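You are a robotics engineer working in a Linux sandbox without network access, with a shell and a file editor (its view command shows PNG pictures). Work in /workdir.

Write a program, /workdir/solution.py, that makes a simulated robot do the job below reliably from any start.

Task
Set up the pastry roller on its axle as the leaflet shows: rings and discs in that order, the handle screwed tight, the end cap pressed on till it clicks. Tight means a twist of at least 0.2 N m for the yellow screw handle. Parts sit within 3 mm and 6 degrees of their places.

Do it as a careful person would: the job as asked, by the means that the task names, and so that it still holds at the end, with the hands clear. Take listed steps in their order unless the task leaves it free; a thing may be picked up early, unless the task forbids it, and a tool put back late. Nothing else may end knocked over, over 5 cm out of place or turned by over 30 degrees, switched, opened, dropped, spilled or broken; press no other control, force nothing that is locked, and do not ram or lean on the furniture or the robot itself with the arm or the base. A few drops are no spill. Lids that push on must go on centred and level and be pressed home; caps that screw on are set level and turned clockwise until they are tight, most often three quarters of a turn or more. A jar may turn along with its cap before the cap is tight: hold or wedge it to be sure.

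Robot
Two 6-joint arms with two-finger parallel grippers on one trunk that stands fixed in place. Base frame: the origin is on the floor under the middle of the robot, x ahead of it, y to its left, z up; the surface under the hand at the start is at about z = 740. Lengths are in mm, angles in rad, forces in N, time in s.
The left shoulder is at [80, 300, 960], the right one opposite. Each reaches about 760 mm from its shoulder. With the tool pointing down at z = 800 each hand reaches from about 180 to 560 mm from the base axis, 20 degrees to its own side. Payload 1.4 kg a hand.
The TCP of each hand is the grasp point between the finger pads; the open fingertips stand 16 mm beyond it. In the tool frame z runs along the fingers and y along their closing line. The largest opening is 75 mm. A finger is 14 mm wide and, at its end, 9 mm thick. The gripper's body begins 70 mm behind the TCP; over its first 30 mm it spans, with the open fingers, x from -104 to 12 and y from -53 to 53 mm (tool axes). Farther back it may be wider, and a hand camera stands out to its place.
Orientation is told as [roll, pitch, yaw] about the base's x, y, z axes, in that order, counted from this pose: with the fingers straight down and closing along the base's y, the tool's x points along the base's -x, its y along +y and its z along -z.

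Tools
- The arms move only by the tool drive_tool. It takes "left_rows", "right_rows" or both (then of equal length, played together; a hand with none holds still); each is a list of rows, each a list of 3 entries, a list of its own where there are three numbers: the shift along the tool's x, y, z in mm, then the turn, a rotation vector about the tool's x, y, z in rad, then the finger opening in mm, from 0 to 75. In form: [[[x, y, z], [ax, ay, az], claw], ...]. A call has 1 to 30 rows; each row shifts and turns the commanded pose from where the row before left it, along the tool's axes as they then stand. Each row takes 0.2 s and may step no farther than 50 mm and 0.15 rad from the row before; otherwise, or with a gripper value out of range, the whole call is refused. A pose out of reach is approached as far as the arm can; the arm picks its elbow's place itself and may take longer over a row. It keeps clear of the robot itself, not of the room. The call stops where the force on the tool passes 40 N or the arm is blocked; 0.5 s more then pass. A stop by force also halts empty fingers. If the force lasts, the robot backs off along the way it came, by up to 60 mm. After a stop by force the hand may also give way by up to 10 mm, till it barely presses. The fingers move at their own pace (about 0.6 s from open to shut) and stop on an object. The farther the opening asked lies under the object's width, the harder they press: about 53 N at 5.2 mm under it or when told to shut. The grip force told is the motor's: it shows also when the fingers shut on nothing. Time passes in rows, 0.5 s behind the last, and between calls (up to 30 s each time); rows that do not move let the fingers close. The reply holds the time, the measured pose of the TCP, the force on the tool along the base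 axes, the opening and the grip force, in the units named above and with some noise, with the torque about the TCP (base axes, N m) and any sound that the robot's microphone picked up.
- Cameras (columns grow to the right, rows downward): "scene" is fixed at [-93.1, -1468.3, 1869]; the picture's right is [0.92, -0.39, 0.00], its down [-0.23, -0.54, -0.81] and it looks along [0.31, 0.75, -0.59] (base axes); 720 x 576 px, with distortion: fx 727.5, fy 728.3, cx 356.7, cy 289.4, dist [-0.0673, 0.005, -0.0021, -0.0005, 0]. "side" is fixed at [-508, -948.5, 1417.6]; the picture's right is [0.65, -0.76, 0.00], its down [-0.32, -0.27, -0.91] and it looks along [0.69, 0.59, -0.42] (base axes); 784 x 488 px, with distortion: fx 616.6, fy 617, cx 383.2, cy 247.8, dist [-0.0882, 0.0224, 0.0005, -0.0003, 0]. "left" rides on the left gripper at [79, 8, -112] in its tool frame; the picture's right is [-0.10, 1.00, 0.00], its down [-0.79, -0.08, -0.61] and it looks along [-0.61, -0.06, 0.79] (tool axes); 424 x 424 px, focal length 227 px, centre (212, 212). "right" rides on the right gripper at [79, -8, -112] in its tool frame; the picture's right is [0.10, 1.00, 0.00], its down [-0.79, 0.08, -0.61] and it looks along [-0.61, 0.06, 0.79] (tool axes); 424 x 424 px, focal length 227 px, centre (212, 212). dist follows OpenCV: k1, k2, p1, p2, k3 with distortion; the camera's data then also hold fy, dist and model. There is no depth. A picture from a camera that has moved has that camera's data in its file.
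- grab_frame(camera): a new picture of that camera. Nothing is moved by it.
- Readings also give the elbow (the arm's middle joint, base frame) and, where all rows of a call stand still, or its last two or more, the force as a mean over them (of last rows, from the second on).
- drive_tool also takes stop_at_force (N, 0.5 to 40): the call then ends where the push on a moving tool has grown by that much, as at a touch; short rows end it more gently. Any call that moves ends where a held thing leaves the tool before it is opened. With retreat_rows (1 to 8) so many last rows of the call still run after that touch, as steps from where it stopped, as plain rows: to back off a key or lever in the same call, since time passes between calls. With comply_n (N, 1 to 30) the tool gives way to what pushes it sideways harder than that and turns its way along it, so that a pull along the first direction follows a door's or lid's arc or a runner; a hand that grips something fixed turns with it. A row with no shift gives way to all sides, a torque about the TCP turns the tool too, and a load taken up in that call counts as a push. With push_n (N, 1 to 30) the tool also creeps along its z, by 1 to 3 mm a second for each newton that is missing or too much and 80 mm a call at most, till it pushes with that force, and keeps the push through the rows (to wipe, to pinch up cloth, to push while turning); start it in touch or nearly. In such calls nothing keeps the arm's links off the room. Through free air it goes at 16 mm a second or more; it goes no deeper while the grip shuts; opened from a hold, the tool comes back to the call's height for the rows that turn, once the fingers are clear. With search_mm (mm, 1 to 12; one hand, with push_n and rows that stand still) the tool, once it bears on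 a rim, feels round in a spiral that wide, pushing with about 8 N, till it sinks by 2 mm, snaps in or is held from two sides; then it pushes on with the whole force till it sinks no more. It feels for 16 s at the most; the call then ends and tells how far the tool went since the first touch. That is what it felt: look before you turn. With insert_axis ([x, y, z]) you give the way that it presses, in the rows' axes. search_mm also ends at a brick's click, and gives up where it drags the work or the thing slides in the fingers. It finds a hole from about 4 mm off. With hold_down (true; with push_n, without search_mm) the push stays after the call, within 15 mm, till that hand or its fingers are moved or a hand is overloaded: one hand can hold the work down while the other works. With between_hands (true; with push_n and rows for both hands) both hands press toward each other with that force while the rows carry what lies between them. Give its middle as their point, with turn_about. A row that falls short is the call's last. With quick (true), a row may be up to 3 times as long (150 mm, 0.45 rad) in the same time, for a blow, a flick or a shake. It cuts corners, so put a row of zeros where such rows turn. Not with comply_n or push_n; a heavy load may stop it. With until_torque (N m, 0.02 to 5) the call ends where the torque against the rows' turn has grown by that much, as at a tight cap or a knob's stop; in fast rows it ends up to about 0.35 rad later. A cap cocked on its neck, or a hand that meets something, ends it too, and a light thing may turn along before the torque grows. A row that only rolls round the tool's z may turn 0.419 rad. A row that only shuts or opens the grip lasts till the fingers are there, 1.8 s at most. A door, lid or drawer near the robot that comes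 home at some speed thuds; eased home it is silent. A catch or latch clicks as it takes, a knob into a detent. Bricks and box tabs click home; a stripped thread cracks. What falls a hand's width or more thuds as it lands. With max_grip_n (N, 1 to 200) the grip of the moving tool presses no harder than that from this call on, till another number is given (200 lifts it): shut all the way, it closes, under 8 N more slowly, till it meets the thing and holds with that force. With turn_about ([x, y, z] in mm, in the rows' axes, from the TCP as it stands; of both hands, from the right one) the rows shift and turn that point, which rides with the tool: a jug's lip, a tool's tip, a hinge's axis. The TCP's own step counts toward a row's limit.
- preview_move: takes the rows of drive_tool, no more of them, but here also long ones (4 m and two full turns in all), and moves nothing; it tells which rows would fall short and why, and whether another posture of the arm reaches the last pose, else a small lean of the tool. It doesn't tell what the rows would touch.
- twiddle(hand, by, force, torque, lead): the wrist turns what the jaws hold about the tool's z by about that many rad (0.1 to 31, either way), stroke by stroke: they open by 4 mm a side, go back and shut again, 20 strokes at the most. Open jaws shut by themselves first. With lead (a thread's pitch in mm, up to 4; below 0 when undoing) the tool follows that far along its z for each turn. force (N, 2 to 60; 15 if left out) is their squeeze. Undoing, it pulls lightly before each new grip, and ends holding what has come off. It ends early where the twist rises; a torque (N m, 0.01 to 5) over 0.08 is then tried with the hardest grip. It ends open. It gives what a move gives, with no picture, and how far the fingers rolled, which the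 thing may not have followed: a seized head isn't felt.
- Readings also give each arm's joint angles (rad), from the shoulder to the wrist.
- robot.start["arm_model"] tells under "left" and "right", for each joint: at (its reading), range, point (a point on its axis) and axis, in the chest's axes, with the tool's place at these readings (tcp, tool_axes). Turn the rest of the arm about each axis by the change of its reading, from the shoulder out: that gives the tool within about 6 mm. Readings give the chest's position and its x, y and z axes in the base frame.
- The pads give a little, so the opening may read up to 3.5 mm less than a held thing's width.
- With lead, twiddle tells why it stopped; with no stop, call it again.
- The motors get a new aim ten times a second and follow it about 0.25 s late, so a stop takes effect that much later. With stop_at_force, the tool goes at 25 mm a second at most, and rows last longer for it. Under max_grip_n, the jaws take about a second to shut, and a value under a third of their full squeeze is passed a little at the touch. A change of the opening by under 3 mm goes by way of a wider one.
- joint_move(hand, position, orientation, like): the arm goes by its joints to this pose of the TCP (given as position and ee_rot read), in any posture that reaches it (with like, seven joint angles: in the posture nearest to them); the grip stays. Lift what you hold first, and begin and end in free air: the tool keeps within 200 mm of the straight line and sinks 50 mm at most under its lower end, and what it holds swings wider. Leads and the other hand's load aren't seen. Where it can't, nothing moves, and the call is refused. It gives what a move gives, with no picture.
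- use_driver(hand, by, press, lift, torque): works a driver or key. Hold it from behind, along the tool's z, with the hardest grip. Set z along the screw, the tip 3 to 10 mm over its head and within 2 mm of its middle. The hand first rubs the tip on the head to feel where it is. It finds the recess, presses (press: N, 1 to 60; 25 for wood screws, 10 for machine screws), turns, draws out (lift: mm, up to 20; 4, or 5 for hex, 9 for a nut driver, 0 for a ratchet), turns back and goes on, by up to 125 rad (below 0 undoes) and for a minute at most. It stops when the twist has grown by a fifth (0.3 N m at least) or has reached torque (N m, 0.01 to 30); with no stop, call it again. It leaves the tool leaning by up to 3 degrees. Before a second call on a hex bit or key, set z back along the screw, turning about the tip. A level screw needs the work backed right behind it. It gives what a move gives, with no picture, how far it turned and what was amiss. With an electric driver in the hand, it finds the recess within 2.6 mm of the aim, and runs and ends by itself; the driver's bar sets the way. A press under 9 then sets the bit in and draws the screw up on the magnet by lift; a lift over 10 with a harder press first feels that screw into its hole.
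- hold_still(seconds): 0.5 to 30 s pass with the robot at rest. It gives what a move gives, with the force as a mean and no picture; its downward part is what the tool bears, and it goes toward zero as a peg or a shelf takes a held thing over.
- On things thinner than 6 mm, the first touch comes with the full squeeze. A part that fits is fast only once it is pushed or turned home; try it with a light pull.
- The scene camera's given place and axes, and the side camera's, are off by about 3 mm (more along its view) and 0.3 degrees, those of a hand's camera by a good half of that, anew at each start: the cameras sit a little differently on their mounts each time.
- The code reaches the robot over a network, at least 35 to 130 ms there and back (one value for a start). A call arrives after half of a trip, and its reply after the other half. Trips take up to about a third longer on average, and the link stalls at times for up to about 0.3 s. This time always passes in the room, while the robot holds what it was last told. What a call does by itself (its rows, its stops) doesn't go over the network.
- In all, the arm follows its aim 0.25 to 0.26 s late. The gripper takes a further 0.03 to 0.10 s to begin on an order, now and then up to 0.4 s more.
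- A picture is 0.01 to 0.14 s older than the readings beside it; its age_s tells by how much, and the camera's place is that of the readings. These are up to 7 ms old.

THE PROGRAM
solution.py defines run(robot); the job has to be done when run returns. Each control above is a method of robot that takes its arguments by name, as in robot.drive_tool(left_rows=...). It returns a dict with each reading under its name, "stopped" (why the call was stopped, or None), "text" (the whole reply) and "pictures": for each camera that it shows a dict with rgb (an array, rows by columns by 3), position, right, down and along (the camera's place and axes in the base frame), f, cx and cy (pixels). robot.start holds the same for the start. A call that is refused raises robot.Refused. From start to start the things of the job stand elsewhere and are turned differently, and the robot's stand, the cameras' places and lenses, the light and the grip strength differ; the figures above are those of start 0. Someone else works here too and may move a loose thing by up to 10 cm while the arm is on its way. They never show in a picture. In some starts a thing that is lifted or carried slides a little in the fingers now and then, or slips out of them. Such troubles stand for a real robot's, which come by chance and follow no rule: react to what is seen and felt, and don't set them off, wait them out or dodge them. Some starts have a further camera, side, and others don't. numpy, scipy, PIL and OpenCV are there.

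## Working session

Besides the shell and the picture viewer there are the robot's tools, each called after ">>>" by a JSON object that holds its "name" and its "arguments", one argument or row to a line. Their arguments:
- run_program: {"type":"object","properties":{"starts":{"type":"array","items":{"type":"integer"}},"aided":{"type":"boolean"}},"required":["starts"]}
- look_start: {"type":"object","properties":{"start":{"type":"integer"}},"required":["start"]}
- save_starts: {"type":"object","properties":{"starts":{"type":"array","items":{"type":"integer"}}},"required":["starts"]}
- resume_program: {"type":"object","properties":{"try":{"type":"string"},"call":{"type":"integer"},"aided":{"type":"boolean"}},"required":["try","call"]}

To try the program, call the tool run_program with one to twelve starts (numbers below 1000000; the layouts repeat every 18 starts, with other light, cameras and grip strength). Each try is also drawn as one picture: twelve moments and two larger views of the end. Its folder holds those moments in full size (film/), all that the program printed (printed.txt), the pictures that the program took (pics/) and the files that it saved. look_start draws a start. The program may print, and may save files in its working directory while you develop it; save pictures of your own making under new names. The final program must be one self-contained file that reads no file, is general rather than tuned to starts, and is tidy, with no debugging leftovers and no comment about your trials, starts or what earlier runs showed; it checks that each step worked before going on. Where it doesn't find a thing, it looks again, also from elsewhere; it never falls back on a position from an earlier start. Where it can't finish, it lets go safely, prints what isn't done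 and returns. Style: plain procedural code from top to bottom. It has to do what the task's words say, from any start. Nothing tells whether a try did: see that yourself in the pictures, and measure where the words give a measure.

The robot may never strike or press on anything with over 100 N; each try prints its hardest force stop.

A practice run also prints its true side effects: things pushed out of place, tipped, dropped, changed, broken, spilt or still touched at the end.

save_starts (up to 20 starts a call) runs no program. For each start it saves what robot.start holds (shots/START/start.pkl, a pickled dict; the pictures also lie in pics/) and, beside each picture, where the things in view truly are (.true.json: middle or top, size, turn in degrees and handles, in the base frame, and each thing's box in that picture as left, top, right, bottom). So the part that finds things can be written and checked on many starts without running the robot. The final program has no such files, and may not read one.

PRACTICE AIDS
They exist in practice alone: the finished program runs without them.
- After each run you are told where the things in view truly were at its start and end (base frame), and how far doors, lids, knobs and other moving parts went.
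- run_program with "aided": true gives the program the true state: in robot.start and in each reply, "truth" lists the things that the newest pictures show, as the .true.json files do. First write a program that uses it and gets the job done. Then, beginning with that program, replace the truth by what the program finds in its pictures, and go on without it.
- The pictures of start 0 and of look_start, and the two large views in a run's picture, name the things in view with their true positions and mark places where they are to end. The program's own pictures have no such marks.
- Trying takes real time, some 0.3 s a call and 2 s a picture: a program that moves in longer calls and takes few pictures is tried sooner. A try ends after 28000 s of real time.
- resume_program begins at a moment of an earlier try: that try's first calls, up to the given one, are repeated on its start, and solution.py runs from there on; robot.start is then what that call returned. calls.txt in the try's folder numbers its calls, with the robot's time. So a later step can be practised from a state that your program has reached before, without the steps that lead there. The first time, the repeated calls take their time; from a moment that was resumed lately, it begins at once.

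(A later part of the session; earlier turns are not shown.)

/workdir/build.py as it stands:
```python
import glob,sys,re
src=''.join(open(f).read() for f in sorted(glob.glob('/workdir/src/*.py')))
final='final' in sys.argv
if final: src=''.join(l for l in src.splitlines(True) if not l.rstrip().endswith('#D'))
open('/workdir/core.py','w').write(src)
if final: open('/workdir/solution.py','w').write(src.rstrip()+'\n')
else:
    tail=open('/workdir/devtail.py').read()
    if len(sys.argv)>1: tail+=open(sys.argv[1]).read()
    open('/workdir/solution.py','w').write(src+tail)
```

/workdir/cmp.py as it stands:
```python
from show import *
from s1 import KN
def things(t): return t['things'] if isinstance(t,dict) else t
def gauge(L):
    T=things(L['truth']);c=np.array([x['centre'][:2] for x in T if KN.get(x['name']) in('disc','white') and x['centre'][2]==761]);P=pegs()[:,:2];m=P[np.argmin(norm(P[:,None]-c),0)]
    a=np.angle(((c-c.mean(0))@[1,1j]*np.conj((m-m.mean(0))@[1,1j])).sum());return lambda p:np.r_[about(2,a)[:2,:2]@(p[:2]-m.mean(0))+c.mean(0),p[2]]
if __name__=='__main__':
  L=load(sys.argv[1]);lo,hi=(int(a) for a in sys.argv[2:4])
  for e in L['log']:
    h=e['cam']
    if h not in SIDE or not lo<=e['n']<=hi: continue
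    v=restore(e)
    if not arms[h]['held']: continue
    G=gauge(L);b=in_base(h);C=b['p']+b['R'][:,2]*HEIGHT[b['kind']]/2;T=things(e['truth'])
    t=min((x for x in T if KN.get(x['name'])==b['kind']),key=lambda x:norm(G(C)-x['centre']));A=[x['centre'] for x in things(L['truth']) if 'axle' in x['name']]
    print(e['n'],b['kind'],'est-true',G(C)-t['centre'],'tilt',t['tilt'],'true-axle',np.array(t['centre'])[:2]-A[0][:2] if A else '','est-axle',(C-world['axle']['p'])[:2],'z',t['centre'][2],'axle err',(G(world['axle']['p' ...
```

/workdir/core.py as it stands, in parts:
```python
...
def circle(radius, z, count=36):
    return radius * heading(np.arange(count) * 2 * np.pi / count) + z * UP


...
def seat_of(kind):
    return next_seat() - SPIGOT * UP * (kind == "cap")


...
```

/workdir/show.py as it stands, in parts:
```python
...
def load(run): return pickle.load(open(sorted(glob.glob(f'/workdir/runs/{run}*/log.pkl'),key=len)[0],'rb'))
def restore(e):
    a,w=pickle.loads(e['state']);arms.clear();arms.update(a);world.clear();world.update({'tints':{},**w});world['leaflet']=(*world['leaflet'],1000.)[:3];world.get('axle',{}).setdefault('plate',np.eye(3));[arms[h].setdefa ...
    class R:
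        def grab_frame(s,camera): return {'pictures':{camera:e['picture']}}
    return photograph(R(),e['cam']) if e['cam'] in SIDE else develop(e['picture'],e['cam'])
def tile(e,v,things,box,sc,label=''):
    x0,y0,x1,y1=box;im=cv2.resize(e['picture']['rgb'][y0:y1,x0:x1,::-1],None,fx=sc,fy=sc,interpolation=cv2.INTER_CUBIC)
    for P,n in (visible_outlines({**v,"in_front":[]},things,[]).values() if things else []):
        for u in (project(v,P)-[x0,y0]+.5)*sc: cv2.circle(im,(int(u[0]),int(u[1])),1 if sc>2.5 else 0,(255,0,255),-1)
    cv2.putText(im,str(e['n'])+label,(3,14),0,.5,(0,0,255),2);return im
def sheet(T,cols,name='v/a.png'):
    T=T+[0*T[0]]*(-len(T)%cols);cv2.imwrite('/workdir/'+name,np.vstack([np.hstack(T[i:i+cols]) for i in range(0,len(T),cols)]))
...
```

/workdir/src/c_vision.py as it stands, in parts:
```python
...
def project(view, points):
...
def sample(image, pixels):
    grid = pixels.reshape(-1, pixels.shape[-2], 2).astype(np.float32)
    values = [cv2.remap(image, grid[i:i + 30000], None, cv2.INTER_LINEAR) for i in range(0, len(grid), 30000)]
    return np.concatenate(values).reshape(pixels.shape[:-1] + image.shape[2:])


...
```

>>> {"name": "run_program", "arguments": {
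  "starts": [90,126,127,128,129,130,131,132,133,134,135,136],
  "aided": true
}}

```text
start 90: the program ran to its end; ended at 768 s after 402 calls; force stops 0; side effects: none; picture: runs/029_start90/film.png
truly, at the start (base frame, mm): white guide ring middle [401.0, -313.0, 761.0], turned -94.0 degrees; yellow fluted disc middle [328.0, -135.0, 761.0], turned -94.0 degrees; orange ribbed ring middle [521.0, -450.0, 749.0], turned -167.0 degrees; yellow fluted disc middle [407.0, -227.0, 761.0], turned -94.0 degrees; green dotted ring middle [475.0, -41.0, 749.0], turned 1.0 degrees; yellow fluted disc middle [487.0, -320.0, 761.0], turned -94.0 degrees; blue grooved ring middle [320.0, -406.0, 749.0], turned 18.0 degrees; yellow fluted disc middle [322.0, -221.0, 761.0], turned -94.0 degrees; white guide ring middle [500.0, -148.0, 761.0], turned -94.0 degrees; yellow screw handle middle [624.0, -367.0, 772.0], turned 151.0 degrees; black end cap middle [489.0, -537.0, 749.0], turned -15.0 degrees; clear gift box middle [383.0, 278.0, 758.0], turned -90.0 degrees; roller axle middle [388.0, -432.0, 844.0], turned -90.0 degrees; wooden peg board middle [407.0, -227.0, 751.0], turned -94.0 degrees; yellow pineapple cookie middle [326.0, 126.0, 757.0], turned -90.0 degrees; brown cocoa cookie middle [392.0, 126.0, 757.0], turned -90.0 degrees
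truly, at the end (base frame, mm): white guide ring middle [388.0, -432.0, 819.0], turned -146.0 degrees; yellow fluted disc middle [387.0, -432.0, 885.0], turned -174.0 degrees; orange ribbed ring middle [388.0, -432.0, 843.0], turned -154.0 degrees; yellow fluted disc middle [387.0, -432.0, 913.0], turned -131.0 degrees; green dotted ring middle [388.0, -432.0, 871.0], turned -55.0 degrees; yellow fluted disc middle [388.0, -432.0, 857.0], turned -90.0 degrees; blue grooved ring middle [388.0, -432.0, 899.0], turned 25.0 degrees; yellow fluted disc middle [388.0, -432.0, 829.0], turned -170.0 degrees; white guide ring middle [388.0, -432.0, 923.0], turned -142.0 degrees; yellow screw handle middle [388.0, -432.0, 960.0], turned 158.0 degrees; black end cap middle [388.0, -432.0, 993.0], turned -37.0 degrees; roller axle middle [388.0, -432.0, 844.0], turned -92.0 degrees; clear gift box middle [383.0, 278.0, 758.0], turned -90.0 degrees; red divider strip middle [517.0, 373.0, 760.0], turned -90.0 degrees
The roller is set up.

start 126: the program ran to its end; ended at 750 s after 383 calls; force stops 0; side effects: none; picture: runs/029_start126/film.png
truly, at the start (base frame, mm): white guide ring middle [401.0, -313.0, 761.0], turned -94.0 degrees; yellow fluted disc middle [328.0, -135.0, 761.0], turned -94.0 degrees; orange ribbed ring middle [521.0, -450.0, 749.0], turned -167.0 degrees; yellow fluted disc middle [407.0, -227.0, 761.0], turned -94.0 degrees; green dotted ring middle [475.0, -41.0, 749.0], turned 1.0 degrees; yellow fluted disc middle [487.0, -320.0, 761.0], turned -94.0 degrees; blue grooved ring middle [320.0, -406.0, 749.0], turned 18.0 degrees; yellow fluted disc middle [322.0, -221.0, 761.0], turned -94.0 degrees; white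 guide ring middle [500.0, -148.0, 761.0], turned -94.0 degrees; yellow screw handle middle [624.0, -367.0, 772.0], turned 151.0 degrees; black end cap middle [489.0, -537.0, 749.0], turned -15.0 degrees; roller axle middle [388.0, -432.0, 844.0], turned -90.0 degrees; clear gift box middle [383.0, 278.0, 758.0], turned -90.0 degrees; wooden peg board middle [407.0, -227.0, 751.0], turned -94.0 degrees; yellow pineapple cookie middle [326.0, 126.0, 757.0], turned -90.0 degrees; brown cocoa cookie middle [392.0, 126.0, 757.0], turned -90.0 degrees
truly, at the end (base frame, mm): white guide ring middle [387.0, -432.0, 923.0], turned -147.0 degrees; yellow fluted disc middle [388.0, -432.0, 857.0], turned -158.0 degrees; orange ribbed ring middle [387.0, -432.0, 843.0], turned -153.0 degrees; yellow fluted disc middle [388.0, -432.0, 885.0], turned -129.0 degrees; green dotted ring middle [388.0, -432.0, 871.0], turned -56.0 degrees; yellow fluted disc middle [388.0, -432.0, 913.0], turned -68.0 degrees; blue grooved ring middle [387.0, -432.0, 899.0], turned 25.0 degrees; yellow fluted disc middle [388.0, -432.0, 829.0], turned -158.0 degrees; white guide ring middle [388.0, -432.0, 819.0], turned -147.0 degrees; yellow screw handle middle [388.0, -432.0, 960.0], turned 158.0 degrees; black end cap middle [388.0, -432.0, 993.0], turned -37.0 degrees; roller axle middle [388.0, -432.0, 844.0], turned -93.0 degrees; clear gift box middle [383.0, 278.0, 758.0], turned -90.0 degrees; red divider strip middle [517.0, 373.0, 760.0], turned -90.0 degrees
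The roller is set up.

start 127: the program ran to its end; ended at 942 s after 450 calls; force stops 0; side effects: none; picture: runs/029_start127/film.png
truly, at the start (base frame, mm): white guide ring middle [414.0, 55.0, 761.0], turned -41.0 degrees; yellow fluted disc middle [228.0, 104.0, 761.0], turned -41.0 degrees; orange ribbed ring middle [443.0, 287.0, 749.0], turned 53.0 degrees; yellow fluted disc middle [349.0, 111.0, 761.0], turned -41.0 degrees; green dotted ring middle [336.0, -60.0, 754.0], turned -30.0 degrees; yellow fluted disc middle [471.0, 119.0, 761.0], turned -41.0 degrees; blue grooved ring middle [528.0, 233.0, 749.0], turned -140.0 degrees; yellow fluted disc middle [292.0, 47.0, 761.0], turned -41.0 degrees; white guide ring middle [341.0, 233.0, 761.0], turned -41.0 degrees; yellow screw handle middle [588.0, 70.0, 772.0], turned -118.0 degrees; black end cap middle [660.0, 45.0, 749.0], turned 178.0 degrees; wooden peg board middle [349.0, 111.0, 751.0], turned -41.0 degrees; roller axle middle [474.0, -66.0, 844.0], turned -45.0 degrees; brown cocoa cookie middle [175.0, 331.0, 757.0], turned -45.0 degrees; yellow pineapple cookie middle [129.0, 284.0, 757.0], turned -45.0 degrees; long cookie tray middle [152.0, 354.0, 744.0], turned -45.0 degrees
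truly, at the end (base frame, mm): white guide ring middle [474.0, -67.0, 819.0], turned -58.0 degrees; yellow fluted disc middle [473.0, -66.0, 885.0], turned -174.0 degrees; orange ribbed ring middle [474.0, -67.0, 843.0], turned 13.0 degrees; yellow fluted disc middle [474.0, -66.0, 829.0], turned -81.0 degrees; green dotted ring middle [473.0, -66.0, 871.0], turned -12.0 degrees; yellow fluted disc middle [474.0, -67.0, 913.0], turned -87.0 degrees; blue grooved ring middle [473.0, -67.0, 899.0], turned 160.0 degrees; yellow fluted disc middle [473.0, -67.0, 857.0], turned 3.0 degrees; white guide ring middle [474.0, -67.0, 923.0], turned -79.0 degrees; yellow screw handle middle [474.0, -66.0, 960.0], turned -87.0 degrees; black end cap middle [474.0, -66.0, 993.0], turned 157.0 degrees; brown cocoa cookie middle [222.0, 471.0, 757.0], turned -45.0 degrees; yellow pineapple cookie middle [175.0, 424.0, 757.0], turned -45.0 degrees; yellow pineapple cookie middle [269.0, 424.0, 757.0], turned -45.0 degrees; white sugar cookie middle [129.0, 378.0, 757.0], turned -45.0 degrees; brown cocoa cookie middle [175.0, 331.0, 757.0], turned -45.0 degrees
The roller is set up.

start 128: the program ran to its end; ended at 821 s after 413 calls; force stops 0; side effects: none; picture: runs/029_start128/film.png
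truly, at the start (base frame, mm): white guide ring middle [455.0, -4.0, 761.0], turned -40.0 degrees; yellow fluted disc middle [268.0, 42.0, 761.0], turned -40.0 degrees; orange ribbed ring middle [716.0, -43.0, 749.0], turned -180.0 degrees; yellow fluted disc middle [389.0, 52.0, 761.0], turned -40.0 degrees; green dotted ring middle [631.0, -115.0, 749.0], turned -90.0 degrees; yellow fluted disc middle [510.0, 62.0, 761.0], turned -40.0 degrees; blue grooved ring middle [520.0, 187.0, 749.0], turned -17.0 degrees; yellow fluted disc middle [333.0, -14.0, 761.0], turned -40.0 degrees; white guide ring middle [380.0, 173.0, 761.0], turned -40.0 degrees; yellow screw handle middle [416.0, 293.0, 772.0], turned 58.0 degrees; black end cap middle [513.0, -174.0, 749.0], turned -75.0 degrees; wooden peg board middle [389.0, 52.0, 751.0], turned -40.0 degrees; roller axle middle [509.0, -102.0, 844.0], turned -45.0 degrees; yellow pineapple cookie middle [164.0, 249.0, 757.0], turned -45.0 degrees; brown cocoa cookie middle [211.0, 296.0, 757.0], turned -45.0 degrees; long cookie tray middle [187.0, 319.0, 744.0], turned -45.0 degrees
truly, at the end (base frame, mm): white guide ring middle [509.0, -102.0, 923.0], turned -53.0 degrees; yellow fluted disc middle [509.0, -102.0, 857.0], turned -115.0 degrees; orange ribbed ring middle [509.0, -101.0, 843.0], turned 176.0 degrees; yellow fluted disc middle [509.0, -102.0, 885.0], turned -44.0 degrees; green dotted ring middle [509.0, -102.0, 871.0], turned -124.0 degrees; yellow fluted disc middle [509.0, -102.0, 913.0], turned 1.0 degrees; blue grooved ring middle [509.0, -102.0, 899.0], turned -44.0 degrees; yellow fluted disc middle [509.0, -102.0, 829.0], turned -55.0 degrees; white guide ring middle [509.0, -102.0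, 819.0], turned -95.0 degrees; yellow screw handle middle [509.0, -102.0, 960.0], turned 59.0 degrees; black end cap middle [509.0, -102.0, 992.0], turned -137.0 degrees; brown cocoa cookie middle [257.0, 436.0, 757.0], turned -45.0 degrees; yellow pineapple cookie middle [211.0, 389.0, 757.0], turned -45.0 degrees; yellow pineapple cookie middle [304.0, 389.0, 757.0], turned -45.0 degrees; white sugar cookie middle [164.0, 342.0, 757.0], turned -45.0 degrees; leaflet middle [275.0, 696.0, 873.0], turned -45.0 degrees
The roller is set up.

start 129: the program ran to its end; ended at 957 s after 447 calls; force stops 0; side effects: none; picture: runs/029_start129/film.png
truly, at the start (base frame, mm): white guide ring middle [442.0, 25.0, 761.0], turned -48.0 degrees; yellow fluted disc middle [263.0, 96.0, 761.0], turned -48.0 degrees; orange ribbed ring middle [519.0, -25.0, 749.0], turned -25.0 degrees; yellow fluted disc middle [385.0, 89.0, 761.0], turned -48.0 degrees; green dotted ring middle [670.0, 55.0, 749.0], turned -82.0 degrees; yellow fluted disc middle [506.0, 83.0, 761.0], turned -48.0 degrees; blue grooved ring middle [400.0, -77.0, 754.0], turned -55.0 degrees; yellow fluted disc middle [321.0, 32.0, 761.0], turned -48.0 degrees; white guide ring middle [392.0, 211.0, 761.0], turned -48.0 degrees; yellow screw handle middle [578.0, -155.0, 772.0], turned -90.0 degrees; black end cap middle [514.0, -210.0, 749.0], turned -32.0 degrees; brown cocoa cookie middle [257.0, 436.0, 757.0], turned -45.0 degrees; yellow pineapple cookie middle [304.0, 389.0, 757.0], turned -45.0 degrees; yellow pineapple cookie middle [211.0, 389.0, 757.0], turned -45.0 degrees; white sugar cookie middle [164.0, 342.0, 757.0], turned -45.0 degrees; roller axle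 middle [509.0, -102.0, 844.0], turned -45.0 degrees
truly, at the end (base frame, mm): white guide ring middle [509.0, -102.0, 819.0], turned -66.0 degrees; yellow fluted disc middle [509.0, -102.0, 913.0], turned -113.0 degrees; orange ribbed ring middle [509.0, -102.0, 843.0], turned 9.0 degrees; yellow fluted disc middle [509.0, -102.0, 857.0], turned -81.0 degrees; green dotted ring middle [509.0, -102.0, 871.0], turned -102.0 degrees; yellow fluted disc middle [509.0, -102.0, 829.0], turned -22.0 degrees; blue grooved ring middle [509.0, -102.0, 899.0], turned -15.0 degrees; yellow fluted disc middle [509.0, -102.0, 885.0], turned -86.0 degrees; white guide ring middle [509.0, -102.0, 923.0], turned -72.0 degrees; yellow screw handle middle [509.0, -102.0, 960.0], turned -95.0 degrees; black end cap middle [509.0, -102.0, 993.0], turned -18.0 degrees; brown cocoa cookie middle [257.0, 436.0, 757.0], turned -45.0 degrees; yellow pineapple cookie middle [211.0, 389.0, 757.0], turned -45.0 degrees; white sugar cookie middle [164.0, 342.0, 757.0], turned -45.0 degrees; yellow pineapple cookie middle [304.0, 389.0, 757.0], turned -45.0 degrees; leaflet middle [275.0, 696.0, 873.0], turned -45.0 degrees
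The roller is set up.

start 130: the program ran to its end; ended at 912 s after 436 calls; force stops 0; side effects: none; picture: runs/029_start130/film.png
truly, at the start (base frame, mm): white guide ring middle [436.0, 2.0, 761.0], turned -91.0 degrees; yellow fluted disc middle [352.0, 175.0, 761.0], turned -91.0 degrees; orange ribbed ring middle [614.0, -83.0, 749.0], turned 44.0 degrees; yellow fluted disc middle [437.0, 88.0, 761.0], turned -91.0 degrees; green dotted ring middle [584.0, 95.0, 749.0], turned -162.0 degrees; yellow fluted disc middle [522.0, 1.0, 761.0], turned -91.0 degrees; blue grooved ring middle [604.0, 187.0, 749.0], turned -92.0 degrees; yellow fluted disc middle [351.0, 89.0, 761.0], turned -91.0 degrees; white guide ring middle [524.0, 173.0, 761.0], turned -91.0 degrees; yellow screw handle middle [270.0, 23.0, 772.0], turned 89.0 degrees; black end cap middle [472.0, -199.0, 749.0], turned 97.0 degrees; roller axle middle [388.0, -132.0, 844.0], turned -90.0 degrees; wooden peg board middle [437.0, 88.0, 751.0], turned -91.0 degrees; brown cocoa cookie middle [326.0, 360.0, 757.0], turned -90.0 degrees; yellow pineapple cookie middle [392.0, 360.0, 757.0], turned -90.0 degrees; brown cocoa cookie middle [458.0, 360.0, 757.0], turned -90.0 degrees
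truly, at the end (base frame, mm): white guide ring middle [388.0, -132.0, 923.0], turned -106.0 degrees; yellow fluted disc middle [388.0, -132.0, 885.0], turned -102.0 degrees; orange ribbed ring middle [388.0, -132.0, 843.0], turned 45.0 degrees; yellow fluted disc middle [388.0, -132.0, 829.0], turned -112.0 degrees; green dotted ring middle [388.0, -132.0, 871.0], turned 148.0 degrees; yellow fluted disc middle [388.0, -132.0, 913.0], turned -101.0 degrees; blue grooved ring middle [388.0, -132.0, 899.0], turned -127.0 degrees; yellow fluted disc middle [388.0, -132.0, 857.0], turned -110.0 degrees; white guide ring middle [388.0, -132.0, 819.0], turned -133.0 degrees; yellow screw handle middle [388.0, -132.0, 960.0], turned 76.0 degrees; black end cap middle [388.0, -132.0, 992.0], turned 101.0 degrees; brown cocoa cookie middle [326.0, 360.0, 757.0], turned -90.0 degrees; yellow pineapple cookie middle [392.0, 360.0, 757.0], turned -90.0 degrees; clear gift box middle [383.0, 578.0, 758.0], turned -90.0 degrees; brown cocoa cookie middle [458.0, 360.0, 757.0], turned -90.0 degrees; long cookie tray middle [458.0, 393.0, 744.0], turned -90.0 degrees
The roller is set up.

start 131: the program ran to its end; ended at 975 s after 456 calls; force stops 0; side effects: none; picture: runs/029_start131/film.png
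truly, at the start (base frame, mm): white guide ring middle [427.0, 0.0, 761.0], turned -45.0 degrees; yellow fluted disc middle [244.0, 61.0, 761.0], turned -45.0 degrees; orange ribbed ring middle [449.0, -141.0, 749.0], turned -163.0 degrees; yellow fluted disc middle [366.0, 61.0, 761.0], turned -45.0 degrees; green dotted ring middle [672.0, -44.0, 749.0], turned 24.0 degrees; yellow fluted disc middle [487.0, 61.0, 761.0], turned -45.0 degrees; blue grooved ring middle [564.0, 22.0, 749.0], turned 110.0 degrees; yellow fluted disc middle [305.0, 0.0, 761.0], turned -45.0 degrees; white guide ring middle [365.0, 183.0, 761.0], turned -45.0 degrees; yellow screw handle middle [599.0, -91.0, 772.0], turned -43.0 degrees; black end cap middle [547.0, 220.0, 749.0], turned -137.0 degrees; wooden peg board middle [366.0, 61.0, 751.0], turned -45.0 degrees; roller axle middle [509.0, -102.0, 844.0], turned -45.0 degrees; yellow pineapple cookie middle [164.0, 249.0, 757.0], turned -45.0 degrees; brown cocoa cookie middle [211.0, 296.0, 757.0], turned -45.0 degrees; brown cocoa cookie middle [117.0, 202.0, 757.0], turned -45.0 degrees
truly, at the end (base frame, mm): white guide ring middle [509.0, -101.0, 819.0], turned -44.0 degrees; yellow fluted disc middle [509.0, -102.0, 857.0], turned -122.0 degrees; orange ribbed ring middle [509.0, -102.0, 843.0], turned -173.0 degrees; yellow fluted disc middle [509.0, -102.0, 913.0], turned -83.0 degrees; green dotted ring middle [509.0, -102.0, 871.0], turned 8.0 degrees; yellow fluted disc middle [509.0, -102.0, 829.0], turned -22.0 degrees; blue grooved ring middle [509.0, -102.0, 899.0], turned 131.0 degrees; yellow fluted disc middle [509.0, -102.0, 885.0], turned -82.0 degrees; white guide ring middle [509.0, -102.0,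 923.0], turned -112.0 degrees; yellow screw handle middle [509.0, -102.0, 960.0], turned -75.0 degrees; black end cap middle [509.0, -102.0, 993.0], turned -169.0 degrees; brown cocoa cookie middle [257.0, 436.0, 757.0], turned -45.0 degrees; yellow pineapple cookie middle [211.0, 389.0, 757.0], turned -45.0 degrees; yellow pineapple cookie middle [304.0, 389.0, 757.0], turned -45.0 degrees; white sugar cookie middle [164.0, 342.0, 757.0], turned -45.0 degrees; brown cocoa cookie middle [211.0, 296.0, 757.0], turned -45.0 degrees
The roller is set up.

start 132: the program ran to its end; ended at 777 s after 381 calls; force stops 0; side effects: none; picture: runs/029_start132/film.png
truly, at the start (base frame, mm): white guide ring middle [419.0, -217.0, 761.0], turned -90.0 degrees; yellow fluted disc middle [334.0, -44.0, 761.0], turned -90.0 degrees; orange ribbed ring middle [565.0, -438.0, 749.0], turned -6.0 degrees; yellow fluted disc middle [420.0, -131.0, 761.0], turned -90.0 degrees; green dotted ring middle [462.0, -485.0, 749.0], turned -100.0 degrees; yellow fluted disc middle [505.0, -217.0, 761.0], turned -90.0 degrees; blue grooved ring middle [469.0, -328.0, 749.0], turned 156.0 degrees; yellow fluted disc middle [334.0, -130.0, 761.0], turned -90.0 degrees; white guide ring middle [506.0, -45.0, 761.0], turned -90.0 degrees; yellow screw handle middle [377.0, -478.0, 772.0], turned 165.0 degrees; black end cap middle [629.0, -477.0, 749.0], turned -90.0 degrees; roller axle middle [388.0, -382.0, 844.0], turned -90.0 degrees; clear gift box middle [383.0, 328.0, 758.0], turned -90.0 degrees; yellow pineapple cookie middle [326.0, 176.0, 757.0], turned -90.0 degrees; brown cocoa cookie middle [392.0, 176.0, 757.0], turned -90.0 degrees; brown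 cocoa cookie middle [326.0, 110.0, 757.0], turned -90.0 degrees
truly, at the end (base frame, mm): white guide ring middle [388.0, -382.0, 819.0], turned -131.0 degrees; yellow fluted disc middle [388.0, -382.0, 913.0], turned -152.0 degrees; orange ribbed ring middle [388.0, -382.0, 843.0], turned -8.0 degrees; yellow fluted disc middle [388.0, -382.0, 829.0], turned -123.0 degrees; green dotted ring middle [388.0, -382.0, 871.0], turned -91.0 degrees; yellow fluted disc middle [388.0, -382.0, 857.0], turned -152.0 degrees; blue grooved ring middle [388.0, -382.0, 899.0], turned 140.0 degrees; yellow fluted disc middle [388.0, -382.0, 885.0], turned -153.0 degrees; white guide ring middle [388.0, -382.0, 923.0], turned -147.0 degrees; yellow screw handle middle [388.0, -382.0, 960.0], turned 170.0 degrees; black end cap middle [388.0, -382.0, 993.0], turned -89.0 degrees; roller axle middle [388.0, -382.0, 844.0], turned -92.0 degrees; clear gift box middle [383.0, 328.0, 758.0], turned -90.0 degrees; yellow pineapple cookie middle [326.0, 176.0, 757.0], turned -90.0 degrees; red divider strip middle [517.0, 423.0, 760.0], turned -90.0 degrees
The roller is set up.

start 133: the program ran to its end; ended at 986 s after 476 calls; force stops 0; side effects: none; picture: runs/029_start133/film.png
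truly, at the start (base frame, mm): white guide ring middle [479.0, -29.0, 761.0], turned -48.0 degrees; yellow fluted disc middle [300.0, 41.0, 761.0], turned -48.0 degrees; orange ribbed ring middle [710.0, -29.0, 749.0], turned 80.0 degrees; yellow fluted disc middle [421.0, 35.0, 761.0], turned -48.0 degrees; green dotted ring middle [581.0, -67.0, 749.0], turned 28.0 degrees; yellow fluted disc middle [542.0, 28.0, 761.0], turned -48.0 degrees; blue grooved ring middle [286.0, 166.0, 749.0], turned -138.0 degrees; yellow fluted disc middle [357.0, -23.0, 761.0], turned -48.0 degrees; white guide ring middle [427.0, 156.0, 761.0], turned -48.0 degrees; yellow screw handle middle [564.0, 201.0, 772.0], turned -72.0 degrees; black end cap middle [523.0, -252.0, 749.0], turned -42.0 degrees; yellow pineapple cookie middle [199.0, 214.0, 757.0], turned -45.0 degrees; brown cocoa cookie middle [246.0, 260.0, 757.0], turned -45.0 degrees; brown cocoa cookie middle [153.0, 167.0, 757.0], turned -45.0 degrees; wooden peg board middle [421.0, 35.0, 751.0], turned -48.0 degrees; long cookie tray middle [223.0, 284.0, 744.0], turned -45.0 degrees
truly, at the end (base frame, mm): white guide ring middle [544.0, -137.0, 819.0], turned -75.0 degrees; yellow fluted disc middle [545.0, -137.0, 857.0], turned -119.0 degrees; orange ribbed ring middle [544.0, -137.0, 843.0], turned 90.0 degrees; yellow fluted disc middle [545.0, -137.0, 885.0], turned -90.0 degrees; green dotted ring middle [545.0, -137.0, 871.0], turned 29.0 degrees; yellow fluted disc middle [545.0, -137.0, 913.0], turned -32.0 degrees; blue grooved ring middle [545.0, -137.0, 899.0], turned 173.0 degrees; yellow fluted disc middle [544.0, -137.0, 829.0], turned -58.0 degrees; white guide ring middle [544.0, -137.0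, 923.0], turned -74.0 degrees; yellow screw handle middle [544.0, -137.0, 960.0], turned -86.0 degrees; black end cap middle [544.0, -137.0, 993.0], turned -29.0 degrees; leaflet middle [310.0, 661.0, 873.0], turned -45.0 degrees; brown cocoa cookie middle [293.0, 400.0, 757.0], turned -45.0 degrees; yellow pineapple cookie middle [246.0, 354.0, 757.0], turned -45.0 degrees; red divider strip middle [113.0, 570.0, 760.0], turned -45.0 degrees; red divider strip middle [89.0, 546.0, 760.0], turned -45.0 degrees
The roller is set up.

start 134: the program ran to its end; ended at 964 s after 443 calls; force stops 0; side effects: none; picture: runs/029_start134/film.png
truly, at the start (base frame, mm): white guide ring middle [450.0, 92.0, 761.0], turned -45.0 degrees; yellow fluted disc middle [267.0, 153.0, 761.0], turned -45.0 degrees; orange ribbed ring middle [622.0, 185.0, 749.0], turned -73.0 degrees; yellow fluted disc middle [389.0, 153.0, 761.0], turned -45.0 degrees; green dotted ring middle [411.0, -30.0, 753.0], turned -168.0 degrees; yellow fluted disc middle [511.0, 153.0, 761.0], turned -45.0 degrees; blue grooved ring middle [305.0, 8.0, 749.0], turned -108.0 degrees; yellow fluted disc middle [328.0, 92.0, 761.0], turned -45.0 degrees; white guide ring middle [389.0, 274.0, 761.0], turned -45.0 degrees; yellow screw handle middle [603.0, -45.0, 772.0], turned 76.0 degrees; black end cap middle [509.0, 308.0, 749.0], turned 41.0 degrees; wooden peg board middle [389.0, 153.0, 751.0], turned -45.0 degrees; roller axle middle [509.0, -31.0, 844.0], turned -45.0 degrees; brown cocoa cookie middle [211.0, 366.0, 757.0], turned -45.0 degrees; yellow pineapple cookie middle [164.0, 320.0, 757.0], turned -45.0 degrees; yellow pineapple cookie middle [304.0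, 460.0, 757.0], turned -45.0 degrees
truly, at the end (base frame, mm): white guide ring middle [509.0, -31.0, 923.0], turned -90.0 degrees; yellow fluted disc middle [509.0, -31.0, 857.0], turned -104.0 degrees; orange ribbed ring middle [509.0, -31.0, 843.0], turned -101.0 degrees; yellow fluted disc middle [509.0, -31.0, 913.0], turned -45.0 degrees; green dotted ring middle [509.0, -31.0, 871.0], turned -178.0 degrees; yellow fluted disc middle [509.0, -31.0, 885.0], turned -82.0 degrees; blue grooved ring middle [509.0, -31.0, 899.0], turned -129.0 degrees; yellow fluted disc middle [509.0, -31.0, 829.0], turned -97.0 degrees; white guide ring middle [509.0, -31.0, 819.0], turned -71.0 degrees; yellow screw handle middle [509.0, -31.0, 960.0], turned 59.0 degrees; black end cap middle [509.0, -31.0, 992.0], turned 4.0 degrees; yellow pineapple cookie middle [211.0, 460.0, 757.0], turned -45.0 degrees; white sugar cookie middle [164.0, 413.0, 757.0], turned -45.0 degrees; brown cocoa cookie middle [257.0, 506.0, 757.0], turned -45.0 degrees; brown cocoa cookie middle [211.0, 366.0, 757.0], turned -45.0 degrees; yellow pineapple cookie middle [304.0, 460.0, 757.0], turned -45.0 degrees
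The roller is set up.

start 135: the program ran to its end; ended at 777 s after 385 calls; force stops 0; side effects: none; picture: runs/029_start135/film.png
truly, at the start (base frame, mm): white guide ring middle [358.0, -364.0, 761.0], turned -88.0 degrees; yellow fluted disc middle [267.0, -195.0, 761.0], turned -88.0 degrees; orange ribbed ring middle [404.0, -83.0, 749.0], turned 27.0 degrees; yellow fluted disc middle [355.0, -278.0, 761.0], turned -88.0 degrees; green dotted ring middle [270.0, -472.0, 749.0], turned 46.0 degrees; yellow fluted disc middle [444.0, -361.0, 761.0], turned -88.0 degrees; blue grooved ring middle [574.0, -297.0, 749.0], turned -92.0 degrees; yellow fluted disc middle [269.0, -281.0, 761.0], turned -88.0 degrees; white guide ring middle [438.0, -189.0, 761.0], turned -88.0 degrees; yellow screw handle middle [442.0, -540.0, 772.0], turned -149.0 degrees; black end cap middle [560.0, -515.0, 749.0], turned 168.0 degrees; roller axle middle [338.0, -482.0, 844.0], turned -90.0 degrees; clear gift box middle [333.0, 228.0, 758.0], turned -90.0 degrees; wooden peg board middle [355.0, -278.0, 751.0], turned -88.0 degrees; red divider strip middle [467.0, 323.0, 760.0], turned -90.0 degrees; red divider strip middle [500.0, 323.0, 760.0], turned -90.0 degrees
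truly, at the end (base frame, mm): white guide ring middle [338.0, -482.0, 819.0], turned -90.0 degrees; yellow fluted disc middle [338.0, -482.0, 913.0], turned -171.0 degrees; orange ribbed ring middle [338.0, -482.0, 843.0], turned -69.0 degrees; yellow fluted disc middle [338.0, -482.0, 885.0], turned -146.0 degrees; green dotted ring middle [338.0, -482.0, 871.0], turned 11.0 degrees; yellow fluted disc middle [338.0, -482.0, 857.0], turned -82.0 degrees; blue grooved ring middle [338.0, -482.0, 899.0], turned -129.0 degrees; yellow fluted disc middle [338.0, -482.0, 829.0], turned -171.0 degrees; white guide ring middle [338.0, -482.0, 923.0], turned -145.0 degrees; yellow screw handle middle [338.0, -482.0, 960.0], turned -161.0 degrees; black end cap middle [338.0, -482.0, 992.0], turned 158.0 degrees; roller axle middle [338.0, -482.0, 844.0], turned -92.0 degrees; wooden peg board middle [355.0, -278.0, 751.0], turned -88.0 degrees; clear gift box middle [333.0, 228.0, 758.0], turned -90.0 degrees; red divider strip middle [467.0, 323.0, 760.0], turned -90.0 degrees; red divider strip middle [500.0, 323.0, 760.0], turned -90.0 degrees
The roller is set up.

start 136: the program ran to its end; ended at 763 s after 384 calls; force stops 0; side effects: none; picture: runs/029_start136/film.png
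truly, at the start (base frame, mm): white guide ring middle [410.0, -378.0, 761.0], turned -87.0 degrees; yellow fluted disc middle [315.0, -210.0, 761.0], turned -87.0 degrees; orange ribbed ring middle [492.0, -525.0, 749.0], turned -9.0 degrees; yellow fluted disc middle [406.0, -292.0, 761.0], turned -87.0 degrees; green dotted ring middle [612.0, -474.0, 749.0], turned -64.0 degrees; yellow fluted disc middle [496.0, -373.0, 761.0], turned -87.0 degrees; blue grooved ring middle [425.0, -91.0, 749.0], turned 30.0 degrees; yellow fluted disc middle [320.0, -296.0, 761.0], turned -87.0 degrees; white guide ring middle [487.0, -201.0, 761.0], turned -87.0 degrees; yellow screw handle middle [606.0, -240.0, 772.0], turned 105.0 degrees; black end cap middle [601.0, -295.0, 749.0], turned -109.0 degrees; clear gift box middle [383.0, 228.0, 758.0], turned -90.0 degrees; roller axle middle [388.0, -482.0, 844.0], turned -90.0 degrees; red divider strip middle [517.0, 323.0, 760.0], turned -90.0 degrees; yellow pineapple cookie middle [326.0, 76.0, 757.0], turned -90.0 degrees; brown cocoa cookie middle [392.0, 76.0, 757.0], turned -90.0 degrees
truly, at the end (base frame, mm): white guide ring middle [388.0, -482.0, 923.0], turned -87.0 degrees; yellow fluted disc middle [388.0, -482.0, 885.0], turned -143.0 degrees; orange ribbed ring middle [388.0, -482.0, 843.0], turned -41.0 degrees; yellow fluted disc middle [388.0, -481.0, 829.0], turned -104.0 degrees; green dotted ring middle [388.0, -482.0, 871.0], turned -78.0 degrees; yellow fluted disc middle [388.0, -482.0, 857.0], turned -76.0 degrees; blue grooved ring middle [388.0, -482.0, 899.0], turned -32.0 degrees; yellow fluted disc middle [388.0, -482.0, 913.0], turned -136.0 degrees; white guide ring middle [388.0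, -482.0, 819.0], turned -161.0 degrees; yellow screw handle middle [388.0, -482.0, 960.0], turned 94.0 degrees; black end cap middle [388.0, -482.0, 993.0], turned -137.0 degrees; roller axle middle [388.0, -482.0, 844.0], turned -92.0 degrees; wooden peg board middle [405.0, -292.0, 751.0], turned -87.0 degrees; clear gift box middle [383.0, 228.0, 758.0], turned -90.0 degrees
The roller is set up.
```

```bash
cd /workdir; python3 ev.py 029; rm -rf src_029; cp -r src src_029; python3 build.py final; cp solution.py final_029.py; awk 'length>120' solution.py | wc -l; wc -l solution.py; python3 -m pyflakes solution.py 2>&1 | head
```

```text
029_start126 wR s s h dR oR dR gR dR bR <174 gripoff 3mm 0.05rad 0.74> dR wR hR sp7.4 thr-7 sp7.5 T0.19 T0.48 <359 axle [ 2.  1. -2.] 0.99> cR snap15 | call 383 real 1217 cpu 114.
029_start127 wR dR oL oL dL gL s dR dR bL bL <216 slid 6mm 0.03rad 0.81> dL wL <270 axle [-2. -1.  1.] 0.88> hR hR h h sp8.9 thr-6 sp7.5 T0.37 <421 axle [ 1.  3. -1.] 0.85> cL cL snap15 | call 450 real 1541 cpu 171.
029_start128 wR dR DRAG <81 seen 13mm 0.68> oR dR gR SEARCH-green gR dR bR dR wR <235 slid 6mm 0.01rad 0.79> s hR h h sp8.1 thr-8 sp7.8 T0.23 T0.27 T0.57 cR <397 gripoff 0mm 0.01rad 0.50> snap15 | call 413 real 1359 cpu 139.
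029_start129 wR dR oL oL oL dR dR gL gL dR dR bR dR wR hR h h sp8.1 thr-6 sp7.7 T0.47 <419 axle [ 2.  2. -0.] 0.92> cR snap15 <440 axle [-1.  2.  4.] 0.24> <442 axle [ 0. -2. -1.] 0.19> | call 447 real 1513 cpu 182.
029_start130 SEARCH-blue wR dR oR dR gL gL dL bL <197 seen 3mm 0.05> bL dL wL hR hR h h sp7.6 thr-7 sp6.9 T0.29 T0.53 cR snap15 | call 436 real 1499 cpu 176.
029_start131 SEARCH-cap wR <43 slid 6mm 0.00rad 0.76> dR oR <89 gripoff 4mm 0.04rad 0.91> dR s DRAG DRAG <168 seen 7mm 0.89> gL dR dR bR dR wR hR h h sp7.6 thr-7 sp7.8 T0.27 T0.45 <424 axle [ 3.  1. -1.] 0.91> cL cL h snap15 | call 456 real 1571 cpu 208.
029_start132 wR dR oR dR gR <114 seen 4mm 0.07> SEARCH-green SEARCH-green gR dR bR <175 gripoff 9mm 0.02rad 0.88> dR wR hR <243 slid 4mm 0.00rad 0.91> sp7.8 thr-7 sp7.9 T0.40 cR snap15 | call 381 real 1254 cpu 120.
029_start133 gR* wR dR DRAG <111 seen 13mm 0.65> oR <122 slid 4mm 0.08rad 0.93> dR gR dR bR s dR wR hL* hL* <299 seen 7mm 0.91> hR hR sp8.0 thr-8 sp6.7 T0.16 T0.44 cR <452 seen 6mm 1.00> snap15 | call 476 real 1449 cpu 196.
029_start134 wR dR oL oL dR dR gR SEARCH-green gR dL dL bR bR dR wR hR h h sp8.6 thr-9 sp8.4 T0.20 T0.47 cL cL snap20 <440 axle [-1.  0. -3.] 0.97> | call 443 real 1570 cpu 188.
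029_start135 wR dR oR <72 seen 6mm 0.06> oR s s h dR gR dR <156 gripoff 4mm 0.02rad 0.90> bR dR wR hR sp8.4 thr-7 sp8.1 T0.31 T0.47 cR snap10 | call 385 real 1274 cpu 116.
029_start136 SEARCH-handle wR dR oR dR gR dR bR dR wR hR sp8.1 thr-9 sp6.3 T0.37 cR snap15 | call 384 real 1292 cpu 124.
029_start90 wR dR oR dR gR dR bR dR wR hR h h h h sp8.1 thr-7 sp6.6 T0.34 T0.61 cR snap15 | call 402 real 1298 cpu 118.
2
1915 solution.py
python3.13: No module named pyflakes
```

```bash
cd /workdir; cat t51.py; python3 t51.py 028 029 2>&1 | cut -c1-220 | tail -30; cat t36.py; tail -12 stress.txt | cut -c1-200
```

```text
# things that truly moved while not being handled
from cmp import *
for run in sys.argv[1:]:
  L=load(run);last={}
  for e in L['log']:
    if not e['truth']: continue
    a,w=pickle.loads(e['state']);T=things(e['truth']);held=[a[h]['held']['kind'] for h in a if a[h]['held']]
    for x in T:
        k=KN.get(x['name'],x['name']);c=np.array(x['centre'])
        if k in held or c[2]>800: continue
        prev=last.setdefault(k,[]);d=[norm(c-p[0]) for p in prev]
        if d and min(d)<(30 if k in('disc','white') or 'cookie' in k or 'strip' in k or 'leaf' in k else 999):
            i=int(np.argmin(d))
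            if d[i]>2.5 or abs(x.get('tilt',0)-prev[i][1])>4: print(run,prev[i][2],'->',e['n'],k,prev[i][0],'->',c,'tilt',prev[i][1],x.get('tilt'))
            prev[i]=(c,x.get('tilt',0),e['n'])
        else: prev.append((c,x.get('tilt',0),e['n']))
028 143 -> 151 green [672. -44. 749.] -> [641.   8. 749.] tilt 0 0
# planning stress test: loose parts permuted, arm errors drawn
from t12 import *
import core
def simulate(i,shift,seed):
    setup(i);g=np.random.default_rng(seed)
    for h in SIDE:
        E=pickle.load(open('errs.pkl','rb'))[h];arms[h]['errors']=E[g.integers(len(E))]
    loose=[p for p in world['parts'] if p['kind'] not in('white','disc')];P=[p['p'].copy() for p in loose]
    for k,p in enumerate(loose): p['p']=np.r_[P[(k+shift)%5][:2],740];p['R']=about(2,g.uniform(0,6))
    for p in loose:
        if beyond_board(p['p'])<RADIUS[p['kind']]-3: p['p'][2]=748
    world['wanted']=ORDER+['handle','cap'];o=[]
    for k in ORDER+['handle','cap']:
        for step in range(4):
            C=[(w,p) for p in world['parts'] if will_be_shut_in(p) and (w:=plan_relay(p))]
            if not C: break
            w,p=C[0];o.append('*rescue-%s-%s-at%d'%(p['kind'],w[0][0],len(world['stack'])));p['p']=w[3];p['R']=np.eye(3);world['at work']=w[0];arms[w[0]]['sightings']=[1]*9
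        for step in range(6):
            C=[(plan(p),p) for p in world['parts'] if p['kind']==k];C.sort(key=lambda c:(c[0] is None,c[0] is not None and c[0][3] is not None));pl,p=C[0]
            if pl is None:
                d=plan_drag(p) if k!='handle' else None
                if d is None: o.append('FAIL-%s%s'%(k,np.round(p['p'][:2])));break
                o.append('drag'+d[0][0].upper());p['p']=p['p']+d[2];world['at work']=d[0];arms[d[0]]['sightings']=[1]*9;continue
            h=pl[0];world['at work']=h;arms[h]['sightings']=[1]*9
            s=''
            if k=='handle' and pl[3] is None: _,a,b=widest_stroke(h,in_tool(p,*grasp_pose(p,*pl[1:3])));s='/%d'%round(np.degrees(a-b))
            o.append(k[0]+h[0].upper()+'%d'%round(np.degrees(pl[2]))+('' if pl[3] is None else '*')+s)
            if pl[3] is None: break
            p['p']=pl[3];p['R']=np.eye(3)
        else: o.append('FAIL-loop')
        world['parts']=[x for x in world['parts'] if x is not p];world['stack'].append(new_thing(k,next_seat()));world['wanted'].remove(k)
    return o
if __name__=='__main__':
  for sh in map(int,sys.argv[1].split(',')):
    for i in range(18):
        o=simulate(i,sh,i+100*sh+int(sys.argv[2]));print(sh,i,*[x for x in o if 'FAIL' in x or 'drag' in x or '*' in x or '/' in x],flush=True)
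3 11 hR55/120
3 12 hL45/120
3 13 hR50/120
3 14 hR45/120
3 15 dL-15* hL45/120
3 16 hR10/120
3 17 dL-15* hL-10* hR35/120
4 0 hR55/120
4 1 hL60/120
4 2 dragR hR55/120
4 3 hR45/120
4 4 hL55/120
```

```bash
cd /workdir; python3 - <<'EOF'
from cmp import *
T=[]
for a in ['029_start129:438','029_start129:440','029_start129:442','029_start129:444','029_start128:397','029_start134:440']:
    run,n=a.split(':');L=load(run);e=[e for e in L['log'] if e['n']>=int(n)][0];v=restore(e);h=e['cam']
    T.append(tile(e,v,[],[62,0,362,260],1.6,' '+run))
    f=project(v,seat_of('cap')+circle(10,14,6));print(e['n'],sample(v['image'],f).round().tolist())
sheet(T,3)
EOF
```

```text
440 [[173.0, 170.0, 163.0], [116.0, 135.0, 126.0], [226.0, 224.0, 226.0], [185.0, 193.0, 190.0], [143.0, 172.0, 162.0], [178.0, 175.0, 168.0]]
440 [[173.0, 170.0, 163.0], [116.0, 135.0, 126.0], [226.0, 224.0, 226.0], [185.0, 193.0, 190.0], [143.0, 172.0, 162.0], [178.0, 175.0, 168.0]]
442 [[183.0, 155.0, 25.0], [184.0, 155.0, 26.0], [183.0, 156.0, 34.0], [188.0, 157.0, 28.0], [183.0, 163.0, 94.0], [182.0, 178.0, 165.0]]
444 [[99.0, 96.0, 95.0], [76.0, 74.0, 77.0], [67.0, 66.0, 68.0], [61.0, 63.0, 66.0], [68.0, 69.0, 73.0], [52.0, 53.0, 54.0]]
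397 [[0.0, 0.0, 0.0], [0.0, 0.0, 0.0], [0.0, 0.0, 0.0], [0.0, 0.0, 0.0], [0.0, 0.0, 0.0], [0.0, 0.0, 0.0]]
440 [[103.0, 103.0, 95.0], [51.0, 52.0, 50.0], [52.0, 52.0, 54.0], [86.0, 88.0, 94.0], [69.0, 68.0, 68.0], [99.0, 96.0, 89.0]]
```

View /workdir/v/a.png

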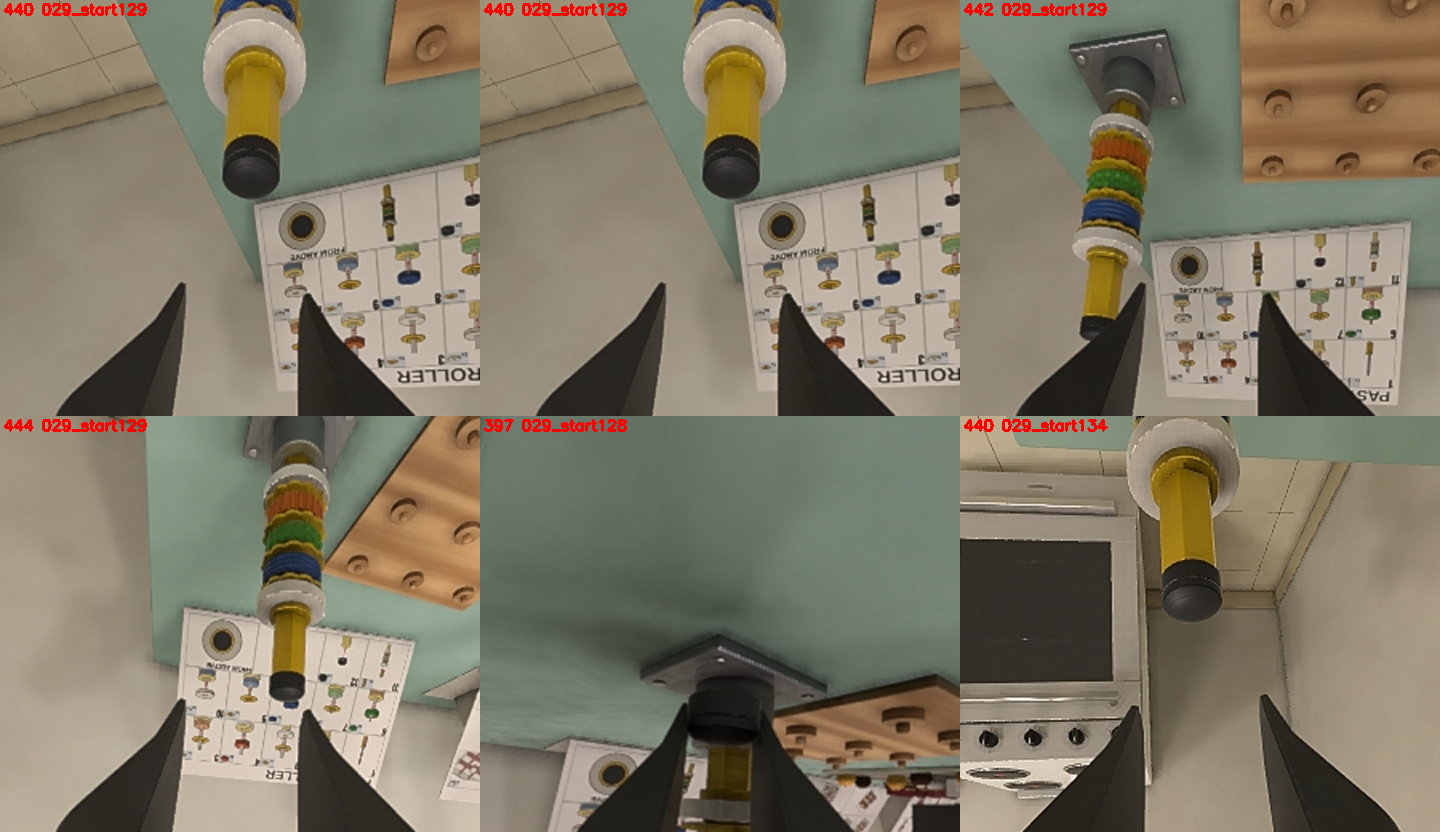

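```bash
cd /workdir && ls && wc -l src/*.py solution.py && awk 'length>120 {print FILENAME": "FNR": "length}' solution.py
```

```text
__pycache__
ba.py
build.py
cal.pkl
cal.py
cal2.py
cal3.py
cmp.py
col.py
core.py
core_st.py
dev.py
devtail.py
e1.py
e2.py
e3.py
e4.py
ed.py
errs.pkl
ev.py
final_029.py
fr.py
kin.py
kin0.py
lg.sh
mont.py
pics
probeD.pkl
replay.py
runs
s1.py
shots
show.py
solution.py
src
src_022
src_025
src_029
src_v015
start0
stress.txt
t1.py
t10.py
t11.py
t12.py
t13.py
t14.py
t15.py
t16.py
t17.py
t18.py
t19.py
t2.py
t20.py
t21.py
t22.py
t23.py
t24.py
t25.py
t26.py
t27.py
t28.py
t29.py
t3.py
t30.py
t31.py
t32.py
t33.py
t34.py
t35.py
t36.py
t37.py
t38.py
t39.py
t4.py
t40.py
t41.py
t42.py
t43.py
t44.py
t45.py
t46.py
t47.py
t48.py
t49.py
t5.py
t50.py
t51.py
t52.py
t53.py
t54.py
t55.py
t56.py
t57.py
t58.py
t59.py
t6.py
t60.py
t61.py
t62.py
t63.py
t7.py
t8.py
t9.py
v
vis0.py
x1.py
x2.py
x3.py
x4.py
x5.py
x6.py
x7.py
x8.py
   178 src/a_geometry.py
     4 src/a_zdev.py
   266 src/b_motion.py
   267 src/c_vision.py
   250 src/d_survey.py
   212 src/e_looking.py
   575 src/f_handling.py
   150 src/g_screwing.py
    48 src/h_job.py
  1915 solution.py
  3865 total
solution.py: 1194: 122
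solution.py: 1846: 123
```

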